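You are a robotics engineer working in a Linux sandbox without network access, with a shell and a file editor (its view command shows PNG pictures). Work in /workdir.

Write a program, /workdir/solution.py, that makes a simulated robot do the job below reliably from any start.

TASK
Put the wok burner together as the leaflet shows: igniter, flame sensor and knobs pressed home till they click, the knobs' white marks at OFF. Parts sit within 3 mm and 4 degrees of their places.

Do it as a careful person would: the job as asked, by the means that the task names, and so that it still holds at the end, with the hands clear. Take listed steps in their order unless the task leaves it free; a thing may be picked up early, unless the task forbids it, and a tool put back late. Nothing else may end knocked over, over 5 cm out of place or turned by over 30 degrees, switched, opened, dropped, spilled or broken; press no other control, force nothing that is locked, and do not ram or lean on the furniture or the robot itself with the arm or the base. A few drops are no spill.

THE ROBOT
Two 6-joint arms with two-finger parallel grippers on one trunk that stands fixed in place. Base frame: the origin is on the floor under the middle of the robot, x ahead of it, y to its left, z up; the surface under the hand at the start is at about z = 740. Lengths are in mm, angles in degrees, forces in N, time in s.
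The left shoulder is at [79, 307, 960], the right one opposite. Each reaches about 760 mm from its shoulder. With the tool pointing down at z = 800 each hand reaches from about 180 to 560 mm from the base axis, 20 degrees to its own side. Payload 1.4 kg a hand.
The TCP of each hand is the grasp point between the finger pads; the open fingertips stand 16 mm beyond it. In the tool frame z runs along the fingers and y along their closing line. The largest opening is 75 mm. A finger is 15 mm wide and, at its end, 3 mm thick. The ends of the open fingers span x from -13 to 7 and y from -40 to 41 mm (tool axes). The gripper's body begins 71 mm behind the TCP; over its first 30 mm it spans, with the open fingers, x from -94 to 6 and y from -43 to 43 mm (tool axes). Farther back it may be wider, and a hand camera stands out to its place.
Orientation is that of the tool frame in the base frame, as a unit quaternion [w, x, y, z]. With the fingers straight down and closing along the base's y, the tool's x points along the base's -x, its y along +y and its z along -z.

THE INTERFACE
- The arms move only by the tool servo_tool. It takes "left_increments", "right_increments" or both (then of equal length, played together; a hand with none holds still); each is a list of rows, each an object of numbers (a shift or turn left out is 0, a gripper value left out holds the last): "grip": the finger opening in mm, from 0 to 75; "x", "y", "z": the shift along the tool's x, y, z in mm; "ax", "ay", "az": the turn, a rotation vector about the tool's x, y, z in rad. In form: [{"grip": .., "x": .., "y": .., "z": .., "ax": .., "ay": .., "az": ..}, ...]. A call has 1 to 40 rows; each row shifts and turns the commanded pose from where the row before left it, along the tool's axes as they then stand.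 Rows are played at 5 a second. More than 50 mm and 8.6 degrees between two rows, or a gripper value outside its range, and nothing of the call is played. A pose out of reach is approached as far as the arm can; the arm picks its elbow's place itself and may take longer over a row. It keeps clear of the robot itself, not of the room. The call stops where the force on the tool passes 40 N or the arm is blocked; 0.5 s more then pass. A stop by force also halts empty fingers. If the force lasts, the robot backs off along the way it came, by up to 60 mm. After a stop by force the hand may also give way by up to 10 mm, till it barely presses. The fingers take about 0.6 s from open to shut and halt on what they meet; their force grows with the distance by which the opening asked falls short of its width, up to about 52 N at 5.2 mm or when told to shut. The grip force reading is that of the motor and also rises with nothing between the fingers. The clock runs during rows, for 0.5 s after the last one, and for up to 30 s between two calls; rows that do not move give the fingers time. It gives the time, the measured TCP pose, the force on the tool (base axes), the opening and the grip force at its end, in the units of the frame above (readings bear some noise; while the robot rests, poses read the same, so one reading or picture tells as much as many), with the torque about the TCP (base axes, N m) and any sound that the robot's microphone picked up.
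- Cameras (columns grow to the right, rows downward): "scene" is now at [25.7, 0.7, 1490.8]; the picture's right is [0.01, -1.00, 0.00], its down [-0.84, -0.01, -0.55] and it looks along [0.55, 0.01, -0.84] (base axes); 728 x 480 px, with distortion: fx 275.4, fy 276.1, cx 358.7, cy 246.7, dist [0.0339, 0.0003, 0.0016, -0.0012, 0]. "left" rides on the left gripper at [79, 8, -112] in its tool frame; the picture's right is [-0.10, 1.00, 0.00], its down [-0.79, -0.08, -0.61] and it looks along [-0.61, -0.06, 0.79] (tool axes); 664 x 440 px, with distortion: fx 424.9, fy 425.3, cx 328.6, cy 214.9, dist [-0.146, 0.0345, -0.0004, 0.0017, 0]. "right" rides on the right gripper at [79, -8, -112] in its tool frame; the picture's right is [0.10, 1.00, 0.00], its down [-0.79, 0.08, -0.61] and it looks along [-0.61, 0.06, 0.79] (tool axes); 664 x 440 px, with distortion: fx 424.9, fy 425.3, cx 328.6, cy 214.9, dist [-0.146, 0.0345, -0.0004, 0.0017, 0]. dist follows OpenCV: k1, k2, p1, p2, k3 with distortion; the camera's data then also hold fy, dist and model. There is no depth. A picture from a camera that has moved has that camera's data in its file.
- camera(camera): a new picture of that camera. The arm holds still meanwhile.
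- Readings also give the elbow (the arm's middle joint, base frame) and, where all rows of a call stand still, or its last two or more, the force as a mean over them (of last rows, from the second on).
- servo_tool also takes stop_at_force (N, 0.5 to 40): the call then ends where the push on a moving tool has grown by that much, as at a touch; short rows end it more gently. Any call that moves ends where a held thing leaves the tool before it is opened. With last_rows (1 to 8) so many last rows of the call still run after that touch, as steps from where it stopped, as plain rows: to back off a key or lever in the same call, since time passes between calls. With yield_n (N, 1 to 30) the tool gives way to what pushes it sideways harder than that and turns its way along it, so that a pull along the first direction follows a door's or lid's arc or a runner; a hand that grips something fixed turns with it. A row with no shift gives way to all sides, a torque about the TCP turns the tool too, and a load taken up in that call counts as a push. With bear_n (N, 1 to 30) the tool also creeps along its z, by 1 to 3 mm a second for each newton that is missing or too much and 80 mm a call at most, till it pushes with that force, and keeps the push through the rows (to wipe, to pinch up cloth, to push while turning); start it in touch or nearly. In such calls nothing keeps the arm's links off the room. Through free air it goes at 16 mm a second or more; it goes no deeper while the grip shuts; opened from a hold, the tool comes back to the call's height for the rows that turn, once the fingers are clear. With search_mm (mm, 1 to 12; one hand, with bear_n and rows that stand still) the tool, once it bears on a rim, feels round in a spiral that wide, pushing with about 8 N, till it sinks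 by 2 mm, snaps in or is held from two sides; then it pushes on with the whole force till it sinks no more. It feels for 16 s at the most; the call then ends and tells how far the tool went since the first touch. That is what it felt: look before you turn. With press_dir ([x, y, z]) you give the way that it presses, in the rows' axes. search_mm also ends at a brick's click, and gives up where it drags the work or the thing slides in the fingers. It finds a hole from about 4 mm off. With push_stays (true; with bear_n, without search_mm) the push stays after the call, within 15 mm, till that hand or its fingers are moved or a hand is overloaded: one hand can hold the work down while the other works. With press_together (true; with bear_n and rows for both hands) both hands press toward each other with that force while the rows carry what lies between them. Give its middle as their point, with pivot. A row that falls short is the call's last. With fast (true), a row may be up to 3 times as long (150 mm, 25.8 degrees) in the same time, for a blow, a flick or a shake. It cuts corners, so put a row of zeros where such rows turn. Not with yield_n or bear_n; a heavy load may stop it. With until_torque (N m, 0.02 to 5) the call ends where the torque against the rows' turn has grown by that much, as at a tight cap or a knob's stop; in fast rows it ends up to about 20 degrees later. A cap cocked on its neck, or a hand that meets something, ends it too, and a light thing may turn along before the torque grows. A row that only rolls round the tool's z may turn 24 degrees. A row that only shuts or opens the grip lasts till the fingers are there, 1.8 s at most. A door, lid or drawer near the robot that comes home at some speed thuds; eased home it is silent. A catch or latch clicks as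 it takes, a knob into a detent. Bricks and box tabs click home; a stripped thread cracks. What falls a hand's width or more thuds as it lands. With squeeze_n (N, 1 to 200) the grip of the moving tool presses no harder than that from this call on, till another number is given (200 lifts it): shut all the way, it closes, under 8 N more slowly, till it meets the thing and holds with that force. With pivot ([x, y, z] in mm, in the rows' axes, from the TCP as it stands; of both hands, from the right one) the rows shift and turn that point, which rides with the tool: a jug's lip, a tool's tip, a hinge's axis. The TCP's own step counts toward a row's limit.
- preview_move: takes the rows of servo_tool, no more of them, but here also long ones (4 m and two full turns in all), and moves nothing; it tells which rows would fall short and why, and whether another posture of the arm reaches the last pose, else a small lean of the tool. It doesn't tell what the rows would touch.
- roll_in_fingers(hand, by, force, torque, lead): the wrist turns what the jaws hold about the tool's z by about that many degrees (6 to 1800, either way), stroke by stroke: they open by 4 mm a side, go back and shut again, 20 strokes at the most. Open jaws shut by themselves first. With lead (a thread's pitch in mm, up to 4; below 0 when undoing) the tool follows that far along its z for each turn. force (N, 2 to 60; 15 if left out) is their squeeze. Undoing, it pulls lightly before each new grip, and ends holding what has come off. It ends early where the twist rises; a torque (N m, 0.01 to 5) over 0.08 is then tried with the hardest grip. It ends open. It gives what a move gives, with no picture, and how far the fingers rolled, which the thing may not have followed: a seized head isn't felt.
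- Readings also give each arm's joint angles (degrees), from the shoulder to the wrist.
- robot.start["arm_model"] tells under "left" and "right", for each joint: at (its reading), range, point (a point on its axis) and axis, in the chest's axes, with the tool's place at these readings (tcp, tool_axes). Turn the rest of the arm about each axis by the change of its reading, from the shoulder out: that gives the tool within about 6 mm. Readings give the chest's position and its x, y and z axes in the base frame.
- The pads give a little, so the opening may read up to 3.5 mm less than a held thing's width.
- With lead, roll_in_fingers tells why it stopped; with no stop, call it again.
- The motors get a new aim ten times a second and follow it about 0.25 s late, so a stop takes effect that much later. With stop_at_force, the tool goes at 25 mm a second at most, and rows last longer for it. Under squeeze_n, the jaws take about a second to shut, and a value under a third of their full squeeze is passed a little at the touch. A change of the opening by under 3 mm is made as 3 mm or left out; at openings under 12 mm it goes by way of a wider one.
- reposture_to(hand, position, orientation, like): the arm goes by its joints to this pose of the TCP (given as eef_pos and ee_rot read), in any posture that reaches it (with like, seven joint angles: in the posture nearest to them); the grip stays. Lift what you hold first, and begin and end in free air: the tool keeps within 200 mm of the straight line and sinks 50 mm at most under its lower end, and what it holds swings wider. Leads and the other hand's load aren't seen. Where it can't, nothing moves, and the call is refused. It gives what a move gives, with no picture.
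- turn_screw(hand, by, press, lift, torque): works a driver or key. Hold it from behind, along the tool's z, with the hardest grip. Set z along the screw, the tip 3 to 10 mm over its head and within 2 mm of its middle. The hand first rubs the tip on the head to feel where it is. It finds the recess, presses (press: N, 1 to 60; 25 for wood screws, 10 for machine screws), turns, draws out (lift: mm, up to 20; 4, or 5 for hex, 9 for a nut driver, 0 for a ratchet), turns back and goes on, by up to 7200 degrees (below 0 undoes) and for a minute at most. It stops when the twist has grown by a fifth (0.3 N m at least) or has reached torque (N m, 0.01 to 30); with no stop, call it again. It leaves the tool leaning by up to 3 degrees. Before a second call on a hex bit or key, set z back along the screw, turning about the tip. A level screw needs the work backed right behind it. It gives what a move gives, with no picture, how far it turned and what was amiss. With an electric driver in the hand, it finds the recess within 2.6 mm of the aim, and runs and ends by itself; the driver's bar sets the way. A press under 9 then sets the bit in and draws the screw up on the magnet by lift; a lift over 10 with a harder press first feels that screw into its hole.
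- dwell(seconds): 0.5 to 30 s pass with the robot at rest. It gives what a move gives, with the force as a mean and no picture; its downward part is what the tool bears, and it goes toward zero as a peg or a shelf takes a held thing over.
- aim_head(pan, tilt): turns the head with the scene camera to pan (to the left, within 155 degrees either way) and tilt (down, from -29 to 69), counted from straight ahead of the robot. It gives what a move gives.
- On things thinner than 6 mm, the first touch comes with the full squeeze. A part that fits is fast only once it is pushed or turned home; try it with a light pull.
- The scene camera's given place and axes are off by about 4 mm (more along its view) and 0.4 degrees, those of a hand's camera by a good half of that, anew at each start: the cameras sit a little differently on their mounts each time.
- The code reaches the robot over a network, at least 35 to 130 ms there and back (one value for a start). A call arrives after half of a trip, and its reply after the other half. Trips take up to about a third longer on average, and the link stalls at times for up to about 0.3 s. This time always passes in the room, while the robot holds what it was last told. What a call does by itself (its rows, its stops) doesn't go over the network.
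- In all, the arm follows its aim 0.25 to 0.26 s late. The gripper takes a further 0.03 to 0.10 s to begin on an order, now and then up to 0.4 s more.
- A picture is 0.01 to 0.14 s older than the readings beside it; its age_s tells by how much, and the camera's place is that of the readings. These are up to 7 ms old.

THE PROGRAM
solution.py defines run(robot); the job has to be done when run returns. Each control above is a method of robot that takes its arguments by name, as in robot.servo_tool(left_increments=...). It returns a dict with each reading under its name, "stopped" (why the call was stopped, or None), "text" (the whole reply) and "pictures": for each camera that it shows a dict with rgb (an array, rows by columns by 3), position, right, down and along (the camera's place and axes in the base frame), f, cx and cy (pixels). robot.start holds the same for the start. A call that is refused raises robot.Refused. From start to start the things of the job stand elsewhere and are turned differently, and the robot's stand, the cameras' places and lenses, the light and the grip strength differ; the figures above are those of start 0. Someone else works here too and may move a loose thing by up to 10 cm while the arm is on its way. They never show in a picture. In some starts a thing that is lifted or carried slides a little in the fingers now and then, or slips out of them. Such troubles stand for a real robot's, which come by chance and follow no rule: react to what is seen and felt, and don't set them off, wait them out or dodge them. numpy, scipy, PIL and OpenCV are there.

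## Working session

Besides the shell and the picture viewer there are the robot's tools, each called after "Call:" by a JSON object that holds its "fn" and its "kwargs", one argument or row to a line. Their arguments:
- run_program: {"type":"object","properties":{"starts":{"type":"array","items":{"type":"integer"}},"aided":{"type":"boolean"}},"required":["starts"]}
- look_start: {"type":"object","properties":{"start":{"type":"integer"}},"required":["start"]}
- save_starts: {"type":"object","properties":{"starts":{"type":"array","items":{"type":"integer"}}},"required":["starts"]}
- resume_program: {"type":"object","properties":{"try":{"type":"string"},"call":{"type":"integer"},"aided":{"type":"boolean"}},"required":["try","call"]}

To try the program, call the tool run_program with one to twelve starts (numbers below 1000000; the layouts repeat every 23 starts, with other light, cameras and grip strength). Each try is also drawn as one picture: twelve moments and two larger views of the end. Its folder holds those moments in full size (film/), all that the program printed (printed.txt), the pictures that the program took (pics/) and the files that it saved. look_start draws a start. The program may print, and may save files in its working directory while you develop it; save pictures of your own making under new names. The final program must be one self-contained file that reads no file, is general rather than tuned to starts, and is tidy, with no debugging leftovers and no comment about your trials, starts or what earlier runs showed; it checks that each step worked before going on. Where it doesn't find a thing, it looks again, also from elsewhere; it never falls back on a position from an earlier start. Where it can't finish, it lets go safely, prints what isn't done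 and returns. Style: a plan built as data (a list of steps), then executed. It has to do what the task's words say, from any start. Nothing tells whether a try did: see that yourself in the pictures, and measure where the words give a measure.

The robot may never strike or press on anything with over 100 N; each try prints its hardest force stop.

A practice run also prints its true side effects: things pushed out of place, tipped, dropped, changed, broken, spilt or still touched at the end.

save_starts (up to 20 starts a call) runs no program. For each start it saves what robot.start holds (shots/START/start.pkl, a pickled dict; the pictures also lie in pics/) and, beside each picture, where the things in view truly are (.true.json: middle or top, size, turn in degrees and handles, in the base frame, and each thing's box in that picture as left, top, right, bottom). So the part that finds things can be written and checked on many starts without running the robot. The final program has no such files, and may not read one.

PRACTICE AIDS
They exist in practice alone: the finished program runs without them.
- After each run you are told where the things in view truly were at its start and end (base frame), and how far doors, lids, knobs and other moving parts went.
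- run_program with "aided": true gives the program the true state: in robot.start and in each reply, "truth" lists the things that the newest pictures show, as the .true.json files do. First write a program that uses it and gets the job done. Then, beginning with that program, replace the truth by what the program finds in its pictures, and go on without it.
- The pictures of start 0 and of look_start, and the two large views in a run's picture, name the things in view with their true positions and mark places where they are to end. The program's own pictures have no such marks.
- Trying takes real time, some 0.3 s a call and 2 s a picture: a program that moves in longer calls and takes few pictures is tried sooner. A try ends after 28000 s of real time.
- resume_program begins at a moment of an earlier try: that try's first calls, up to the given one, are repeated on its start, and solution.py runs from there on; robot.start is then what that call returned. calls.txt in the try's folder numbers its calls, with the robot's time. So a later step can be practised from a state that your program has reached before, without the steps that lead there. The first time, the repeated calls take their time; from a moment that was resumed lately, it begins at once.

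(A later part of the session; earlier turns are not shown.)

View /workdir/tmp/a.png

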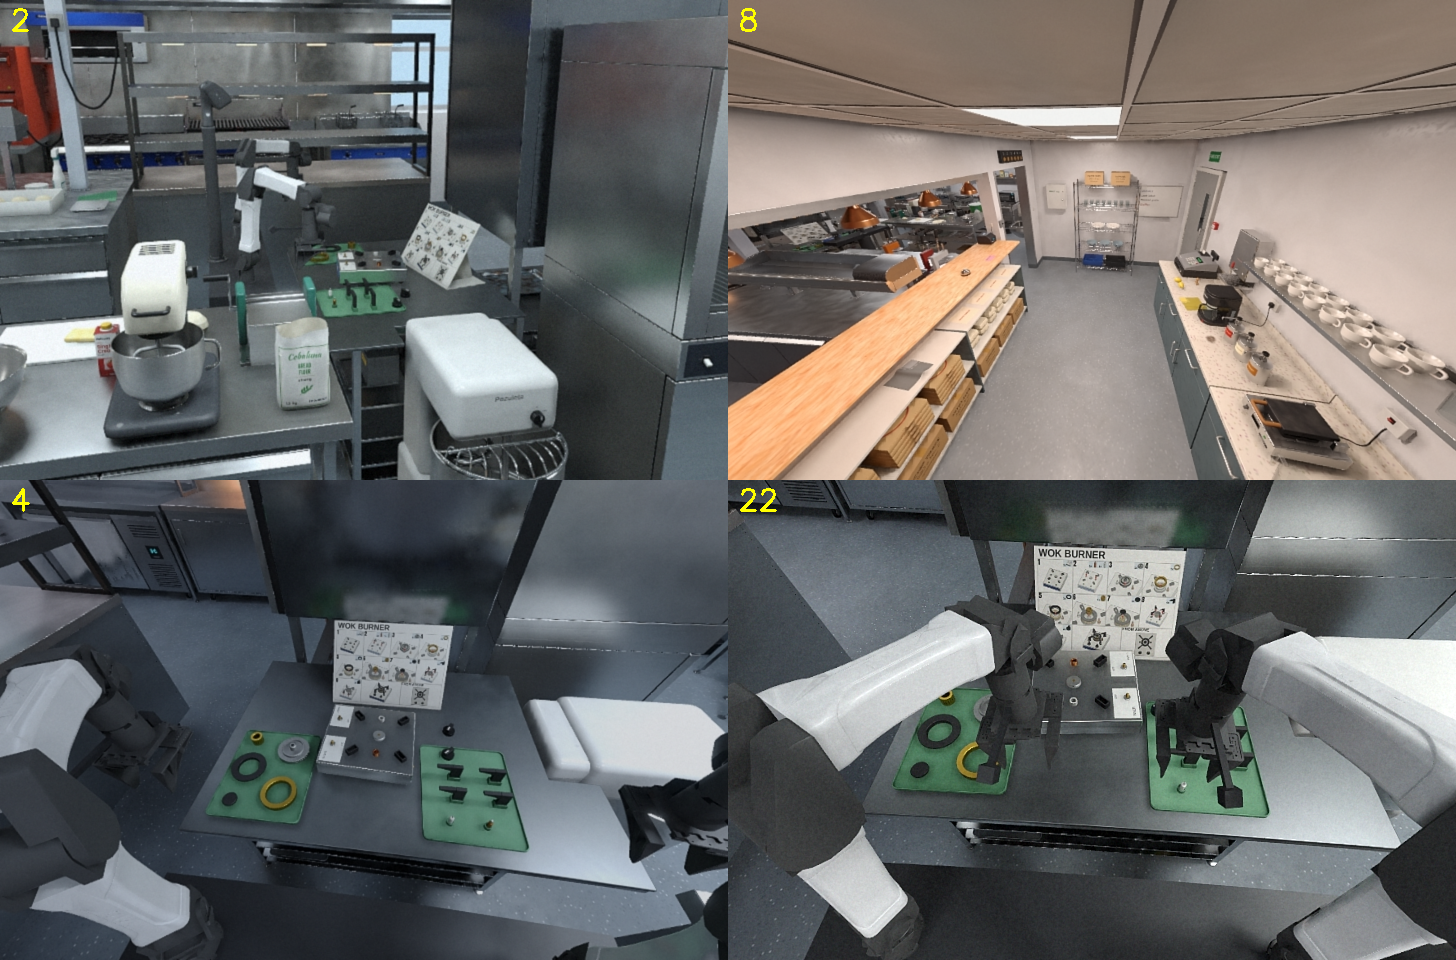

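View /workdir/tmp/b.png

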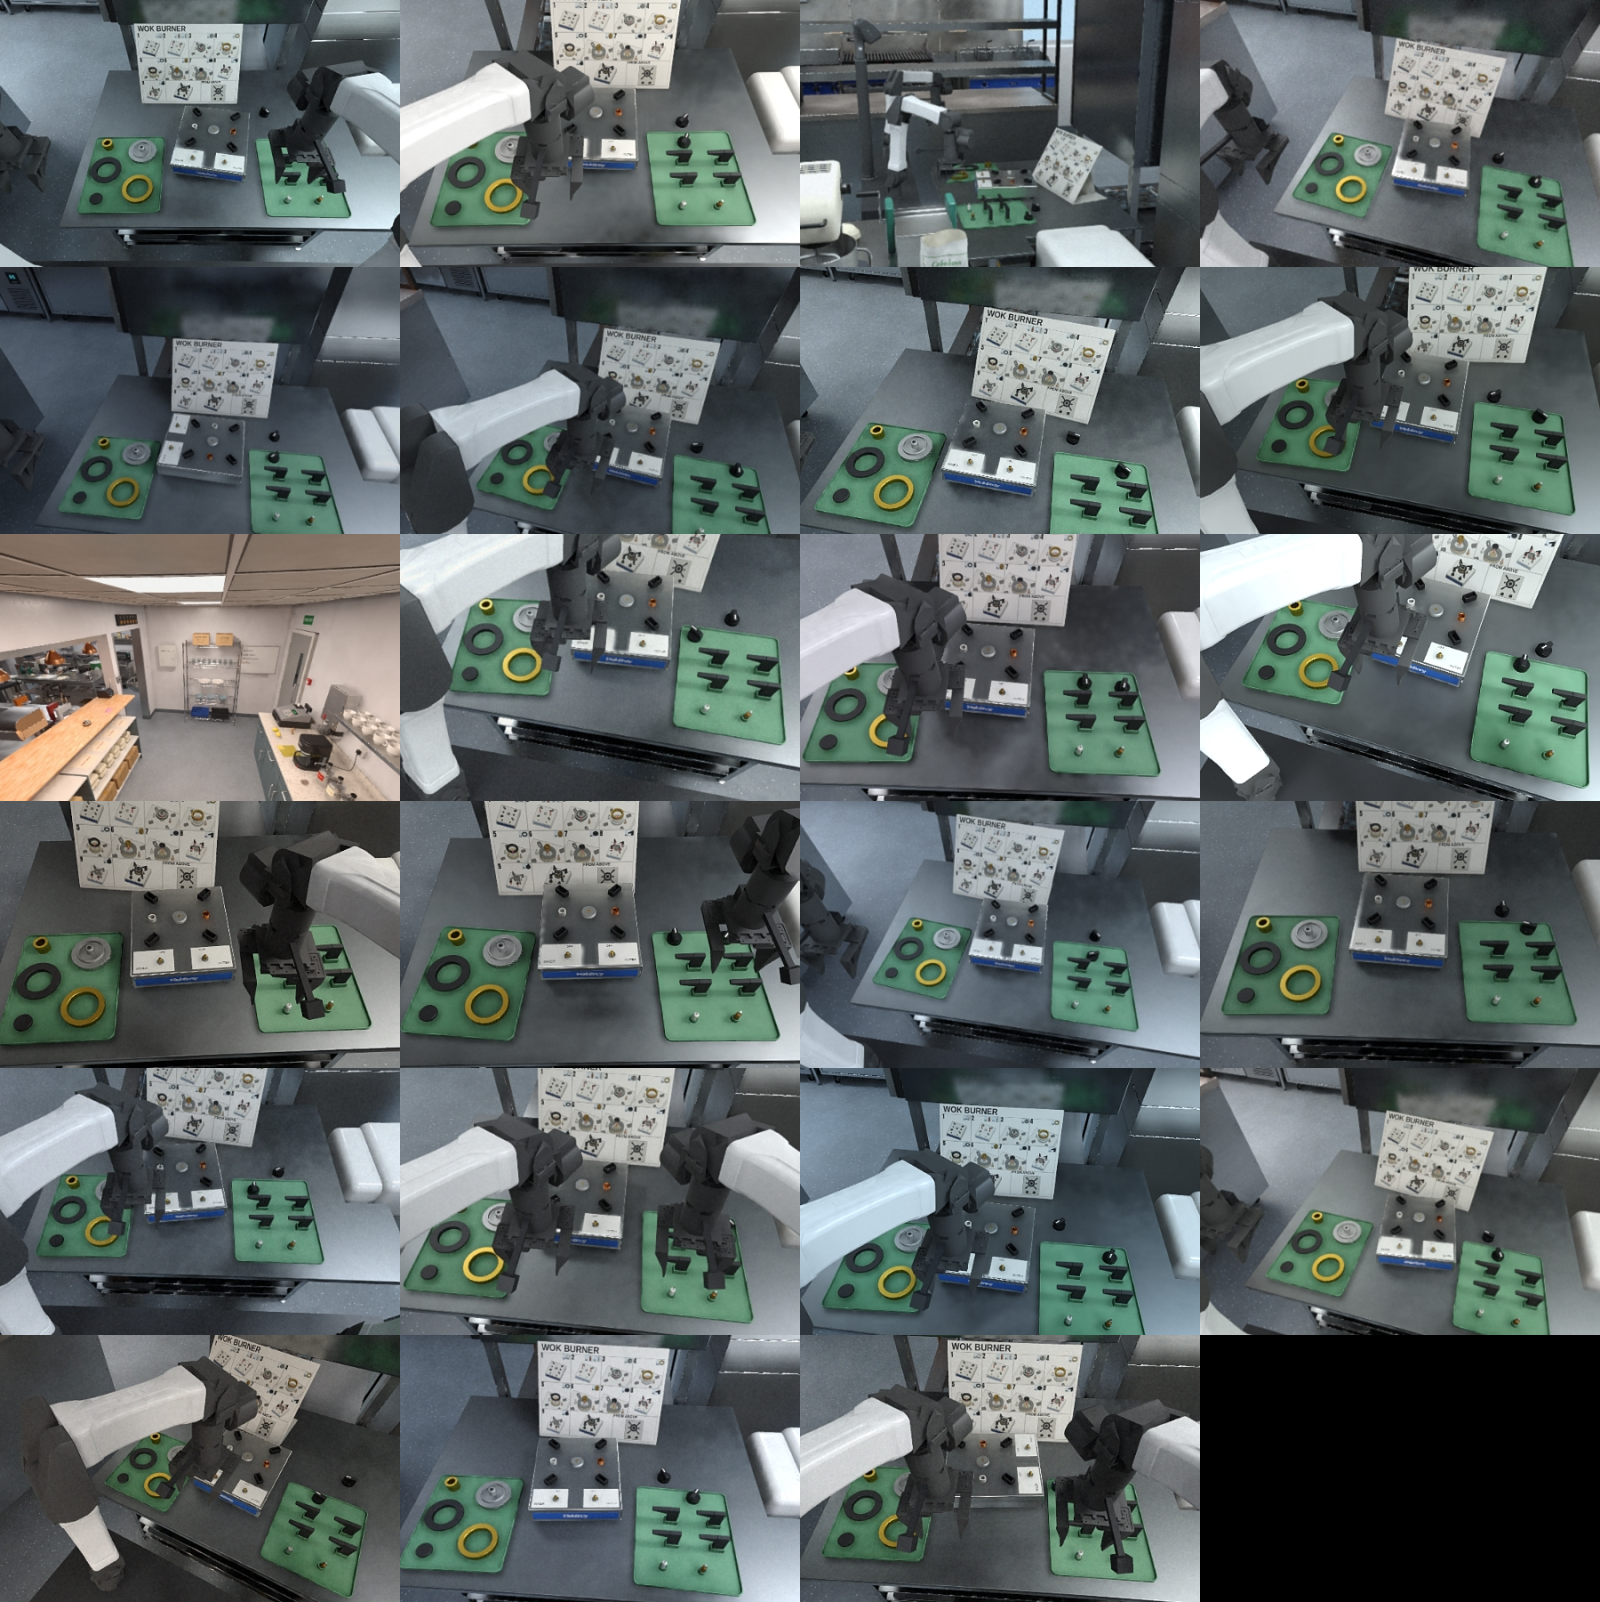

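```bash
cd /workdir && cat > lib0.py <<'EOF'
import numpy as np, cv2, pickle, math
from scipy.spatial.transform import Rotation as Rot
def q2R(q): return Rot.from_quat([q[1],q[2],q[3],q[0]]).as_matrix()
def R2q(R):
    x,y,z,w=Rot.from_matrix(R).as_quat(); return [float(w),float(x),float(y),float(z)]
DOWN=np.diag([-1.,1.,-1.])
def Rz(a): return Rot.from_euler('z',a,degrees=True).as_matrix()
def Ry(a): return Rot.from_euler('y',a,degrees=True).as_matrix()
def Rx(a): return Rot.from_euler('x',a,degrees=True).as_matrix()
def ori(yaw=0,pitch=0,roll=0):
    # pitch>0: fingers lean forward (away from the camera side)
    return Rz(yaw)@Ry(-pitch)@Rx(roll)@DOWN
LOG=[]
class Arm:
    def __init__(s,robot,side):
        s.r=robot; s.side=side; s.upd(robot.start); s.cp=s.p.copy(); s.cR=s.R.copy()
    def upd(s,d):
        s.d=d; s.p=np.array(d[s.side+'_eef_pos'],float); s.R=q2R(d[s.side+'_ee_rot'])
    def rows(s,p0,R0,p,R,step=40,ang=7):
        rv=Rot.from_matrix(R0.T@R).as_rotvec()
        n=max(1,math.ceil(np.linalg.norm(p-p0)/step),math.ceil(np.degrees(np.linalg.norm(rv))/ang))
        out=[];Rc=R0
        for i in range(n):
            t=Rc.T@((p-p0)/n)
            out.append(dict(x=float(t[0]),y=float(t[1]),z=float(t[2]),ax=float(rv[0]/n),ay=float(rv[1]/n),az=float(rv[2]/n)))
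            Rc=Rc@Rot.from_rotvec(rv/n).as_matrix()
        return out
    def move(s,p,R,step=40,frm='cmd',**kw):
        p=np.array(p,float)
        rows=s.rows(s.cp,s.cR,p,R,step) if frm=='cmd' else s.rows(s.p,s.R,p,R,step)
        d=s.r.servo_tool(**{s.side+'_increments':rows},**kw)
        s.upd(d); s.cp=p; s.cR=R
        print(s.side,'move',p.round(1),'err',(s.p-p).round(1),np.degrees(Rot.from_matrix(s.R@R.T).as_rotvec()).round(1),'F',d[s.side+'_wrist_force'],d['stopped'],d['time_s'],list(d['pictures'].keys()) if 'pictures' in d else None)
        return d
EOF
cat > e1.py <<'EOF'
def run(robot):
    L=Arm(robot,'left');Rr=Arm(robot,'right')
    print([m for m in dir(robot) if not m.startswith('_')])
    d=Rr.move([330,-330,1000],ori(0))
    print(d['text'])
    d=Rr.move([330,-330,1000],ori(0))
    d=Rr.move([500,-150,1030],ori(10,35))
    d=robot.camera(camera='right'); print(d['text'])
    d=Rr.move([620,-60,1000],ori(5,40))
    d=robot.camera(camera='right')
    for y in (-130,-30,50):
      for z,x in ((1000,760),(900,700)):
        d=Rr.move([x,y,z],ori(0,40))
        d=robot.camera(camera='right')
    d=Rr.move([500,-150,1030],ori(10,35))
EOF
cat lib0.py e1.py > solution.py
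python3 - <<'EOF'
import pickle,numpy as np
d=pickle.load(open('/workdir/shots/0/start.pkl','rb'))
p=d['pictures']['scene']
def ray(u,v):
    r=p['right']*(u-p['cx'])/p['f']+p['down']*(v-p['cy'])/p['f']+p['along'];return r
for u,v in((299,176),(408,176)):
    r=ray(u,v);print(p['position']+r*(740-p['position'][2])/r[2])
for u,v in((290,86),(413,86)):
  for z in (950,1000,1050):
    r=ray(u,v);print(p['position']+r*(z-p['position'][2])/r[2])
EOF
```

```text
[842.99577959 242.02519554 740.        ]
[ 847.08638897 -184.07994836  740.        ]
[1101.86886568  271.14140184  950.        ]
[1002.37100458  246.13757401 1000.        ]
[ 902.87314348  221.13374617 1050.        ]
[1106.33753966 -194.34547121  950.        ]
[1006.42652453 -176.31242099 1000.        ]
[ 906.5155094  -158.27937077 1050.        ]
```

```bash
cd /workdir && cat > e1.py <<'EOF'
def run(robot):
    L=Arm(robot,'left');Rr=Arm(robot,'right')
    print([m for m in dir(robot) if not m.startswith('_')])
    d=Rr.move([330,-330,1000],ori(0))
    print(d['text'])
    d=Rr.move([330,-330,1000],ori(0))
    d=Rr.move([500,-150,1030],ori(10,35))
    d=robot.camera(camera='right'); print(d['text'])
    d=Rr.move([700,-30,1050],ori(5,40))
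    d=robot.camera(camera='right')
    for y in (-90,30,150):
      for z,x in ((1040,850),(950,790)):
        d=Rr.move([x,y,z],ori(0,40))
        d=robot.camera(camera='right')
    d=Rr.move([500,-150,1030],ori(10,35))
EOF
cat lib0.py e1.py > solution.py
```

```text
(no output)
```

Call:
{"fn": "run_program", "kwargs": {
  "starts": [0],
  "aided": true
}}

```text
start 0: the program ran to its end; ended at 16 s after 19 calls; force stops 0; side effects: none; picture: runs/004_start0/film.png
truly, at the start (base frame, mm): wok burner base middle [607.0, -52.0, 783.0], turned -99.0 degrees; burner body middle [580.0, 212.0, 762.0], turned -89.0 degrees; outer crown middle [420.0, 209.0, 752.0], turned -89.0 degrees; outer cap ring middle [497.0, 333.0, 750.0], turned -89.0 degrees; inner crown middle [607.0, 347.0, 758.0], turned -89.0 degrees; inner cap middle [382.0, 343.0, 751.0], turned -89.0 degrees; pan support middle [449.0, -300.0, 777.0], turned -91.0 degrees; pan support middle [448.0, -419.0, 777.0], turned -91.0 degrees; pan support middle [524.0, -300.0, 777.0], turned -91.0 degrees; pan support middle [523.0, -420.0, 777.0], turned -91.0 degrees; igniter pin middle [379.0, -296.0, 765.0], turned -91.0 degrees; flame sensor middle [378.0, -396.0, 765.0], turned -91.0 degrees; gas knob middle [787.0, -281.0, 755.0], turned 121.0 degrees; burner parts tray middle [483.0, -357.0, 750.0], turned -91.0 degrees; burner parts tray middle [494.0, 265.0, 745.0], turned -89.0 degrees
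truly, at the end (base frame, mm): wok burner base middle [607.0, -52.0, 783.0], turned -99.0 degrees; burner body middle [580.0, 212.0, 762.0], turned -89.0 degrees; outer crown middle [420.0, 209.0, 752.0], turned -89.0 degrees; outer cap ring middle [497.0, 333.0, 750.0], turned -89.0 degrees; inner crown middle [607.0, 347.0, 758.0], turned -89.0 degrees; inner cap middle [382.0, 343.0, 751.0], turned -89.0 degrees; pan support middle [449.0, -300.0, 777.0], turned -91.0 degrees; pan support middle [448.0, -419.0, 777.0], turned -91.0 degrees; pan support middle [524.0, -300.0, 777.0], turned -91.0 degrees; pan support middle [523.0, -420.0, 777.0], turned -91.0 degrees; igniter pin middle [379.0, -296.0, 765.0], turned -91.0 degrees; flame sensor middle [378.0, -396.0, 765.0], turned -91.0 degrees; gas knob middle [787.0, -281.0, 755.0], turned 121.0 degrees; gas knob middle [599.0, -445.0, 759.0], turned 145.0 degrees; burner parts tray middle [494.0, 265.0, 745.0], turned -89.0 degrees; burner parts tray middle [483.0, -357.0, 750.0], turned -91.0 degrees
['Refused', 'start']
right move [ 330. -330. 1000.] err [-0.2  0.2  1.8] [-0.2 -0.3 -0.2] F [3.0, -1.6, 1.4] None 1.2 []
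time_s: 1.2
left_eef_pos: [293.9, 414.7, 992.4]
left_ee_rot: [0.001, 0.001, 1.0, 0.006]
left_wrist_force: [0.9, 0.7, -0.3]
left_wrist_torque: [0.02, -0.01, 0.03]
left_opening: 75.0
left_grasp_force: 0.1
left_joint angles: [-22.1, 5.9, 0.0, 95.6, 78.2, 90.6, -22.2]
left_elbow: [104.1, 317.8, 1223.0]
right_eef_pos: [329.8, -329.8, 1001.8]
right_ee_rot: [0.003, 0.002, 1.0, -0.002]
right_wrist_force: [3.0, -1.6, 1.4]
right_wrist_torque: [0.01, 0.02, 0.05]
right_opening: 75.0
right_grasp_force: 0.0
right_joint angles: [-5.4, 9.3, 0.0, 89.5, 80.9, 90.1, -5.2]
right_elbow: [122.1, -305.8, 1221.1]
right joints allow a turn about the tool's z of: [130.0, -120.0]
chest position: [-0.1, 0.0, 960.2]
chest axes: [[1.0, 0.0, 0.0], [0.0, 1.0, 0.0], [0.0, 0.0, 1.0]]
head pan, tilt: [0.6, 56.9]
right move [ 330. -330. 1000.] err [-0.3 -0.2  1.7] [-0.1 -0.3 -0.3] F [0.4, 0.1, 0.2] None 2.0 []
right move [ 500. -150. 1030.] err [-1.6 -0.9  2.5] [ 0.2 -0.2  0.4] F [-0.3, -0.5, -0.4] None 4.0 []
taken
right move [ 700.  -30. 1050.] err [-126.9  -75.4  -12.6] [-0.4  3.   3.1] F [-2.2, -1.7, -0.6] None 5.4 []
right move [ 850.  -90. 1040.] err [-275.1  -16.2   -0.8] [-0.   2.6  8.1] F [0.0, -0.2, 0.2] None 6.3 []
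right move [790. -90. 950.] err [-276.3  -25.7   -3.3] [-0.3  3.2  8.2] F [6.9, 2.1, 1.6] None 7.7 []
right move [ 850.   30. 1040.] err [-303.2  -53.4  -25.2] [-0.1  2.8  8.3] F [-2.4, -1.2, -0.8] None 9.2 []
right move [790.  30. 950.] err [-309.   -59.8  -25. ] [-0.4  3.3  8.3] F [5.1, 4.0, 0.9] None 10.6 []
right move [ 850.  150. 1040.] err [-338.2 -101.7  -56.4] [-0.1  2.8  8.3] F [-1.7, -2.2, 0.8] None 12.0 []
right move [790. 150. 950.] err [-343.  -109.5  -58.5] [-0.4  3.4  8.3] F [6.0, 6.0, 0.6] None 13.4 []
right move [ 500. -150. 1030.] err [-293.7 -146.9  -43.5] [-0.4  3.   7.9] F [0.5, 1.0, -3.4] None 16.3 []
```

```bash
cd /workdir && cat > kin.py <<'EOF'
import numpy as np, pickle
from scipy.spatial.transform import Rotation as Rot
from scipy.optimize import least_squares
class Kin:
    def __init__(s,start,side):
        m=start['arm_model'][side]; idx=[0,1,3,4,5,6]
        s.at=np.array(m['at'])[idx]; s.rng=np.array(m['range'])[idx]
        s.pt=np.array(m['point'])[idx]+np.array(start['chest position']); s.ax=np.array(m['axis'])[idx]
        s.ax/=np.linalg.norm(s.ax,axis=1)[:,None]
        s.tcp=np.array(m['tcp'])+np.array(start['chest position']); s.R0=Rot.from_matrix(np.array(m['tool_axes']).T).as_matrix()
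    def fk(s,q,pts=False):
        R=np.eye(3);t=np.zeros(3);P=[]
        Rs=Rot.from_rotvec(s.ax*np.radians(q-s.at)[:,None]).as_matrix()
        for i in range(6):
            P.append(R@s.pt[i]+t)
            t=t+R@(s.pt[i]-Rs[i]@s.pt[i]); R=R@Rs[i]
        if pts: return P
        return R@s.tcp+t, R@s.R0
    def ik(s,p,R,q0=None):
        def f(q):
            a,B=s.fk(q); return np.r_[a-p,200*Rot.from_matrix(B@R.T).as_rotvec()]
        q0=np.clip(s.at if q0 is None else q0,s.rng[:,0]+.1,s.rng[:,1]-.1)
        r=least_squares(f,q0,bounds=(s.rng[:,0],s.rng[:,1]),xtol=1e-6)
        return r.x,np.linalg.norm(r.fun)
EOF
python3 - <<'EOF'
from kin import *
from lib0 import *
d=pickle.load(open('shots/0/start.pkl','rb'))
K=Kin(d,'right')
print(np.round(K.pt,1),np.linalg.norm(np.diff(K.pt,axis=0),axis=1))
print(K.fk(np.array([-5.4, 9.3, 89.5, 80.9, 90.1, -5.2])))
for z in (760,850,900):
  for pitch in (0,10,20,30,35,40,45,50,55,60,70,90):
    ok=[r for r in range(150,800,10) if K.ik(np.array([60+r,-300,z]),ori(0,pitch))[1]<0.5]
    print(z,pitch,ok[0],ok[-1],K.ik(np.array([60+ok[-1],-300,z]),ori(0,pitch))[0].round(0))
EOF
```

```text
[[  59.9 -300.   919.3]
 [  79.4 -295.5  960.2]
 [ 120.4 -286.  1220.8]
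 [ 365.8 -229.1 1232.6]
 [ 404.2 -220.2 1158.6]
 [ 365.7 -228.9 1123.3]] [ 45.53361396 263.97653305 252.1864588   83.84372368  52.95309245]
(array([ 329.6639137 , -329.79863857, 1002.05248513]), array([[-0.99998106,  0.00342623,  0.0051126 ],
       [ 0.00341496,  0.99999172, -0.00221215],
       [-0.00512014, -0.00219465, -0.99998448]]))
760 0 150 490 [-0. 83. 19. 78. 90.  0.]
760 10 150 530 [-0. 79. 25. 65. 90.  0.]
760 20 150 570 [-0. 77. 30. 52. 90.  0.]
760 30 190 610 [-0. 77. 33. 40. 90.  0.]
760 35 210 630 [-0. 78. 33. 34. 90.  0.]
760 40 230 650 [-0. 80. 32. 28. 90.  0.]
760 45 250 670 [-0. 82. 30. 23. 90.  0.]
760 50 260 690 [-0. 87. 23. 20. 90.  0.]
760 55 280 700 [-0. 84. 33.  9. 90.  0.]
760 60 320 720 [-0. 92. 19.  9. 90.  0.]
760 70 410 740 [-0. 95. 21. -6. 90.  0.]
760 90 580 750 [ -0. 103.  24. -37.  90.   0.]
850 0 150 470 [-0. 67. 30. 83. 90.  0.]
850 10 150 510 [-0. 66. 32. 72. 90.  0.]
850 20 150 560 [-0. 74. 16. 70. 90.  0.]
850 30 150 600 [-0. 70. 28. 53. 90.  0.]
850 35 150 620 [-0. 69. 30. 45. 90.  0.]
850 40 150 640 [-0. 70. 32. 39. 90.  0.]
850 45 150 660 [-0. 71. 32. 32. 90.  0.]
850 50 210 680 [-0. 73. 31. 26. 90.  0.]
850 55 250 700 [-0. 76. 27. 21. 90.  0.]
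850 60 280 720 [-0. 85. 14. 22. 90.  0.]
850 70 320 740 [-0. 80. 32. -2. 90.  0.]
850 90 530 770 [ -0.  92.  24. -26.  90.   0.]
900 0 150 450 [-0. 59. 35. 86. 90.  0.]
900 10 150 500 [-0. 67. 19. 85. 90.  0.]
900 20 150 540 [-0. 62. 28. 70. 90.  0.]
900 30 150 590 [-0. 71. 14. 65. 90.  0.]
900 35 150 610 [-0. 67. 23. 55. 90.  0.]
900 40 150 630 [-0. 66. 28. 46. 90.  0.]
900 45 150 650 [-0. 66. 30. 39. 90.  0.]
900 50 150 670 [-0. 67. 31. 32. 90.  0.]
900 55 160 690 [-0. 69. 30. 26. 90.  0.]
900 60 180 710 [-0. 73. 26. 21. 90.  0.]
900 70 290 740 [-0. 77. 26.  7. 90.  0.]
900 90 470 770 [ -0.  83.  31. -25.  90.   0.]
```

View /workdir/runs/004_start0/film.png

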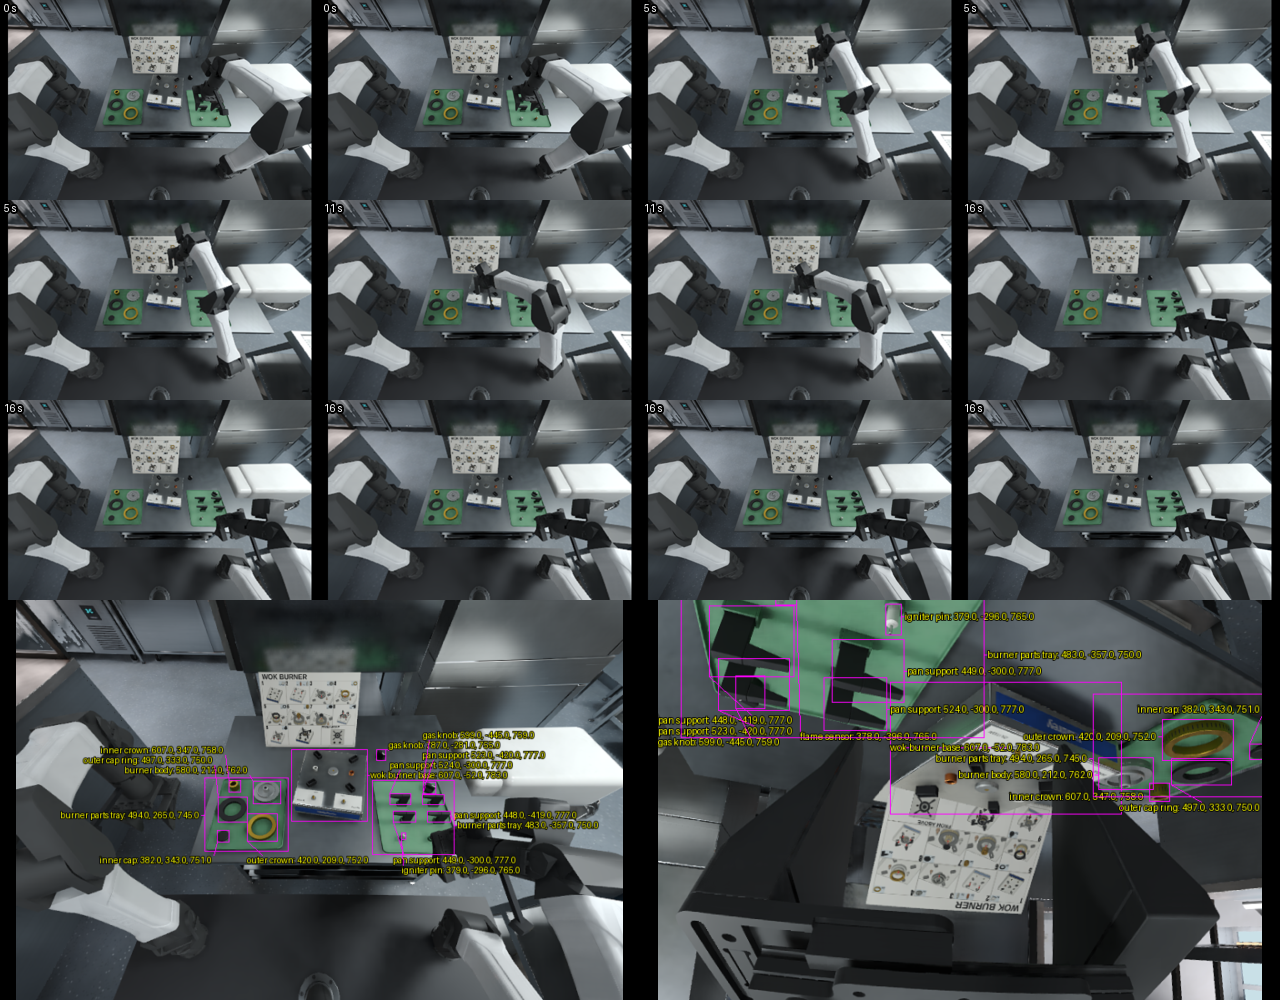

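```bash
cd /workdir && cat > e1.py <<'EOF'
def run(robot):
    L=Arm(robot,'left');Rr=Arm(robot,'right')
    d=L.move([450,250,1000],ori(0,30))
    for y,yaw,z,x,pt in ((200,-8,1000,740,68),(320,2,1000,745,68),(80,-18,1000,710,68),(200,-8,920,745,62),(320,2,920,750,62),(80,-18,920,715,62)):
        d=L.move([x,y,z],ori(yaw,pt))
        d=robot.camera(camera='left')
    d=L.move([450,250,1000],ori(0,30))
    # base close-ups
    for p,yaw,pt in (([600,170,950],-14,25),([540,170,900],-14,0),([640,170,900],-14,40),([520,160,880],-14,0)):
        d=L.move(p,ori(yaw,pt))
        d=robot.camera(camera='left')
    d=L.move([450,300,950],ori(0,0))
    for p,yaw,pt in (([480,400,850],10,-5),([400,400,830],10,-5),([480,520,830],25,-5),([360,520,830],25,-5),([580,420,830],10,25),([600,520,820],20,30)):
        d=L.move(p,ori(yaw,pt))
        d=robot.camera(camera='left')
    d=L.move([400,400,950],ori(0,0))
    d=Rr.move([380,-200,950],ori(15,0))
    for p,yaw,pt in (([380,-150,840],20,0),([480,-100,870],25,0),([500,-210,870],10,0),([620,-132,870],15,35),([420,-100,870],-60,0)):
        d=Rr.move(p,ori(yaw,pt))
        d=robot.camera(camera='right')
    print(robot.preview_move(right_increments=[dict(x=-400)])['text'])
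EOF
cat lib0.py e1.py > solution.py
```

```text
(no output)
```

Call:
{"fn": "run_program", "kwargs": {
  "starts": [20],
  "aided": true
}}

```text
start 20: the program ran to its end; ended at 48 s after 48 calls; force stops 0; side effects: none; picture: runs/005_start20/film.png
truly, at the start (base frame, mm): wok burner base middle [606.0, 150.0, 783.0], turned -93.0 degrees; burner body middle [572.0, 395.0, 762.0], turned -90.0 degrees; outer crown middle [412.0, 395.0, 752.0], turned -90.0 degrees; outer cap ring middle [493.0, 518.0, 750.0], turned -90.0 degrees; inner crown middle [603.0, 530.0, 758.0], turned -90.0 degrees; inner cap middle [378.0, 530.0, 751.0], turned -90.0 degrees; pan support middle [460.0, -98.0, 777.0], turned -90.0 degrees; pan support middle [460.0, -218.0, 777.0], turned -90.0 degrees; pan support middle [535.0, -98.0, 777.0], turned -90.0 degrees; pan support middle [535.0, -218.0, 777.0], turned -90.0 degrees; igniter pin middle [390.0, -95.0, 765.0], turned -90.0 degrees; flame sensor middle [390.0, -195.0, 765.0], turned -90.0 degrees; gas knob middle [627.0, -132.0, 759.0], turned -12.0 degrees; gas knob middle [754.0, -211.0, 755.0], turned 7.0 degrees; burner parts tray middle [495.0, -155.0, 750.0], turned -90.0 degrees; burner parts tray middle [487.0, 450.0, 745.0], turned -90.0 degrees
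truly, at the end (base frame, mm): wok burner base middle [606.0, 150.0, 783.0], turned -93.0 degrees; burner body middle [572.0, 395.0, 762.0], turned -90.0 degrees; outer crown middle [412.0, 395.0, 752.0], turned -90.0 degrees; outer cap ring middle [494.0, 520.0, 750.0], turned -87.0 degrees; inner crown middle [603.0, 530.0, 758.0], turned -90.0 degrees; inner cap middle [378.0, 530.0, 751.0], turned -90.0 degrees; pan support middle [460.0, -98.0, 777.0], turned -90.0 degrees; pan support middle [460.0, -218.0, 777.0], turned -90.0 degrees; pan support middle [535.0, -98.0, 777.0], turned -90.0 degrees; pan support middle [535.0, -218.0, 777.0], turned -90.0 degrees; igniter pin middle [390.0, -95.0, 765.0], turned -90.0 degrees; flame sensor middle [390.0, -195.0, 765.0], turned -90.0 degrees; gas knob middle [627.0, -132.0, 759.0], turned -12.0 degrees; burner parts tray middle [495.0, -155.0, 750.0], turned -90.0 degrees; burner parts tray middle [487.0, 450.0, 745.0], turned -90.0 degrees
, 2.5, -2.0] None 7.7 []
left move [745. 200. 920.] err [-2.4 -1.7  1. ] [-0.1 -0.   0.1] F [-8.8, 1.4, -1.5] None 9.3 []
left move [750. 320. 920.] err [-0.3 -1.1  0.8] [ 0.2 -0.1  0.1] F [-9.0, 0.4, -1.0] None 10.9 []
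left move [715.  80. 920.] err [-1.3  1.8  5.1] [-0.2 -0.6  0.1] F [-5.5, 2.1, -0.6] None 13.2 []
left move [ 450.  250. 1000.] err [ 0.4 -0.9 -0.9] [ 0.3 -0.1 -0.3] F [4.5, -0.4, 1.8] None 15.7 []
left move [600. 170. 950.] err [-9.5  6.7 -0.9] [0.2 0.2 1.3] F [-2.0, -0.3, -1.0] None 17.4 []
left move [540. 170. 900.] err [48.9  6.9 50. ] [ -5.4 -24.    1.2] F [1.3, -0.1, -0.7] None 18.6 []
left move [640. 170. 900.] err [39.1  8.6 85.6] [ -5.5 -23.    1.2] F [0.9, -0.5, -0.2] None 20.5 []
left move [520. 160. 880.] err [56.4  4.1 48.8] [ -5.9 -24.    0.8] F [6.3, -1.5, 1.9] None 22.5 []
left move [450. 300. 950.] err [34.7  7.5 -3.9] [ -5.3 -23.1   1.2] F [-3.0, 0.2, -1.3] None 24.3 []
left move [480. 400. 850.] err [71.3 -3.   8.5] [ -5.2 -23.7   0.9] F [-7.3, -1.6, -1.4] None 25.8 []
left move [400. 400. 830.] err [ 86.7  -9.2 -20.7] [ -5.3 -23.    1.1] F [4.6, 1.4, -1.1] None 27.2 []
left move [480. 520. 830.] err [ 78.3 -10.2  -0.6] [ -4.9 -24.1   0.1] F [-2.9, -1.4, 0.0] None 28.8 []
left move [360. 520. 830.] err [ 91.  -11.7 -47.2] [ -4.9 -24.5  -0.2] F [4.7, 3.4, 0.3] None 30.2 []
left move [580. 420. 830.] err [67.3 -7.2 50.2] [ -5.5 -23.4   0.2] F [7.2, 2.5, -0.5] None 32.5 []
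left move [600. 520. 820.] err [68.4 -7.1 50.2] [ -5.2 -23.6   0.5] F [-10.0, -5.5, -1.2] None 33.9 []
left move [400. 400. 950.] err [ 34.   -0.3 -34.4] [ -5.4 -23.7   0.6] F [-0.5, 0.2, -1.0] None 36.1 []
right move [ 380. -200.  950.] err [-1.9  1.8  0.1] [-0.1 -0.4  0.1] F [-4.0, -1.5, -1.8] None 38.1 []
right move [ 380. -150.  840.] err [-1.1  1.2  1.9] [ 0.2 -0.2 -0.1] F [-3.3, -1.3, 1.3] None 39.6 []
right move [ 480. -100.  870.] err [-0.9  0.8  1.7] [ 0.3 -0.3 -0. ] F [-7.3, -4.2, -1.0] None 41.1 []
right move [ 500. -210.  870.] err [-1.1  1.9 -0.2] [-0.2  0.4  0.2] F [-1.2, 0.4, -2.5] None 42.5 []
right move [ 620. -132.  870.] err [-0.8  0.3 -2.2] [-0.1  0.6 -0.2] F [-4.0, -2.0, -0.5] None 44.5 []
right move [ 420. -100.  870.] err [ 1.9 -1.8 -1.9] [-0.4 -0.  -0. ] F [6.2, 3.2, -0.5] None 47.7 []
right hand would fall short: row 1 (row 1: joint 4 at its end (1 is at the shoulder); short by 141.0 mm and 0.0 degrees; no clear posture reaches the last pose from here; it does with the tool turned by [-8.0, -29.0, 0.0] degrees about the base axes)
```

```bash
cd /workdir && ls runs/005_start20/pics | grep png; head -c 900 runs/005_start20/printed.txt; python3 -c "
import cv2,glob,numpy as np
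fs=sorted(glob.glob('runs/005_start20/pics/*left.png'))[1:7]
ims=[cv2.imread(f)[::-1,::-1] for f in fs]
cv2.imwrite('tmp/a.png',np.vstack([np.hstack(ims[:3]),np.hstack(ims[3:6])]))
"
```

```text
000_left.png
000_right.png
000_scene.png
003_left.png
006_left.png
008_left.png
010_left.png
013_left.png
015_left.png
019_left.png
021_left.png
023_left.png
026_left.png
029_left.png
031_left.png
034_left.png
036_left.png
038_left.png
041_left.png
046_right.png
048_right.png
050_right.png
052_right.png
055_right.png
left move [ 450.  250. 1000.] err [-0.5 -2.5  1. ] [-0.1 -0.4 -0. ] F [-2.6, 0.0, -0.6] None 1.6 []
left move [ 740.  200. 1000.] err [ 0.6 -2.   0. ] [-0.1 -0.  -0.1] F [-11.1, 1.3, -2.1] None 3.9 []
left move [ 745.  320. 1000.] err [ 1.4 -1.2 -2.5] [-0.   0.4 -0.1] F [-3.7, 0.4, -0.5] None 5.5 []
left move [ 710.   80. 1000.] err [-0.8  0.   2.4] [-0.  -0.1 -0.1] F [-7.7, 2.5, -2.0] None 7.7 []
left move [745. 200. 920.] err [-2.4 -1.7  1. ] [-0.1 -0.   0.1] F [-8.8, 1.4, -1.5] None 9.3 []
left move [750. 320. 920.] err [-0.3 -1.1  0.8] [ 0.2 -0.1  0.1] F [-9.0, 0.4, -1.0] None 10.9 []
left move [715.  80. 920.] err [-1.3  1.8  5.1] [-0.2 -0.6  0.1] F [-5.5, 2.1, -0.6] None 13.2 []
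left move [ 450.  250. 1000.] err [ 0.4 -0.9 -0.9] [ 0.3 -0.1 -0.3] F [4.5, -0.4, 1.8] None 15.7 []
left move [600. 170. 950.] err [-9.5  6.7 -0.9] [0.2 0.2 1.3] F [-2.0, -0.3, -1.0] None 17.4 []
left move 
```

View /workdir/tmp/a.png

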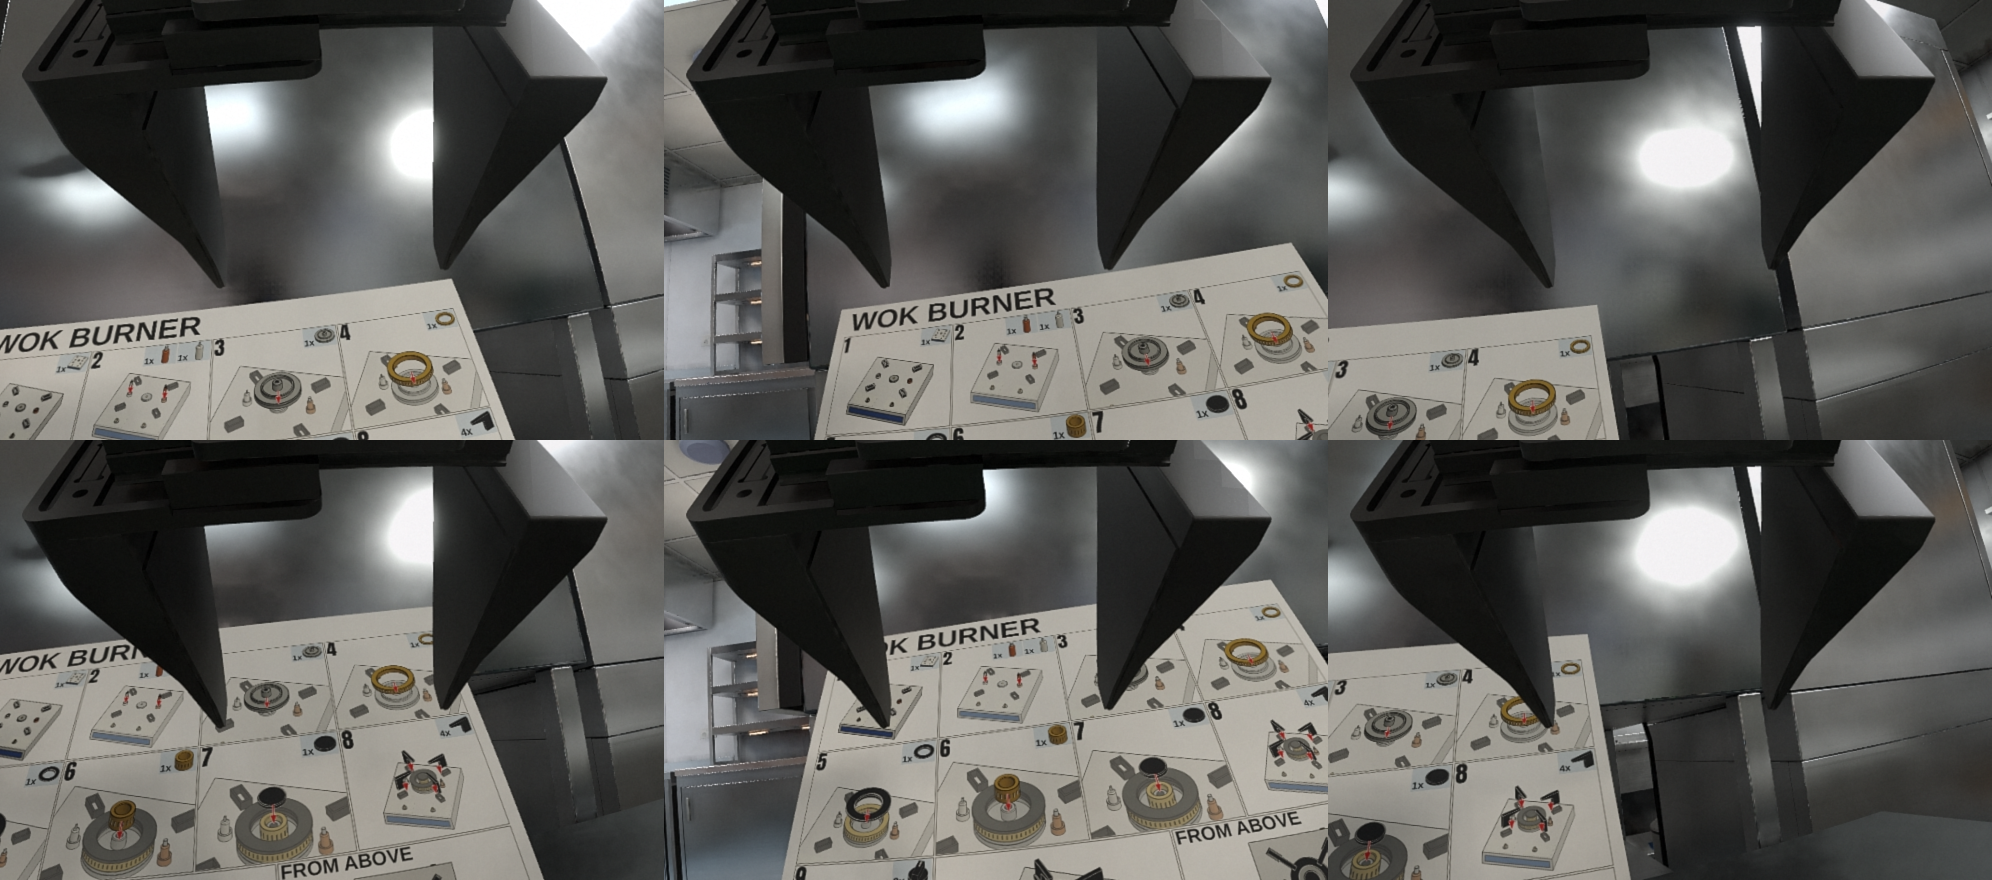

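```bash
cd /workdir && python3 -c "
import cv2,glob,numpy as np
P='runs/005_start20/pics/'
r=lambda n:cv2.imread(P+n+'.png')[::-1,::-1]
a=cv2.resize(r('006_left')[270:440,160:664],None,fx=3,fy=3,interpolation=cv2.INTER_CUBIC)
b=cv2.resize(r('013_left')[250:440,120:624],None,fx=3,fy=3,interpolation=cv2.INTER_CUBIC)
cv2.imwrite('tmp/a.png',np.vstack([a,b]))
ims=[r(n) for n in ['019_left','021_left','023_left','026_left','029_left','031_left']]
cv2.imwrite('tmp/b.png',np.vstack([np.hstack(ims[:3]),np.hstack(ims[3:6])]))
ims=[r(n) for n in ['034_left','038_left','046_right','048_right','052_right','055_right']]
cv2.imwrite('tmp/c.png',np.vstack([np.hstack(ims[:3]),np.hstack(ims[3:6])]))
"
```

```text
(no output)
```

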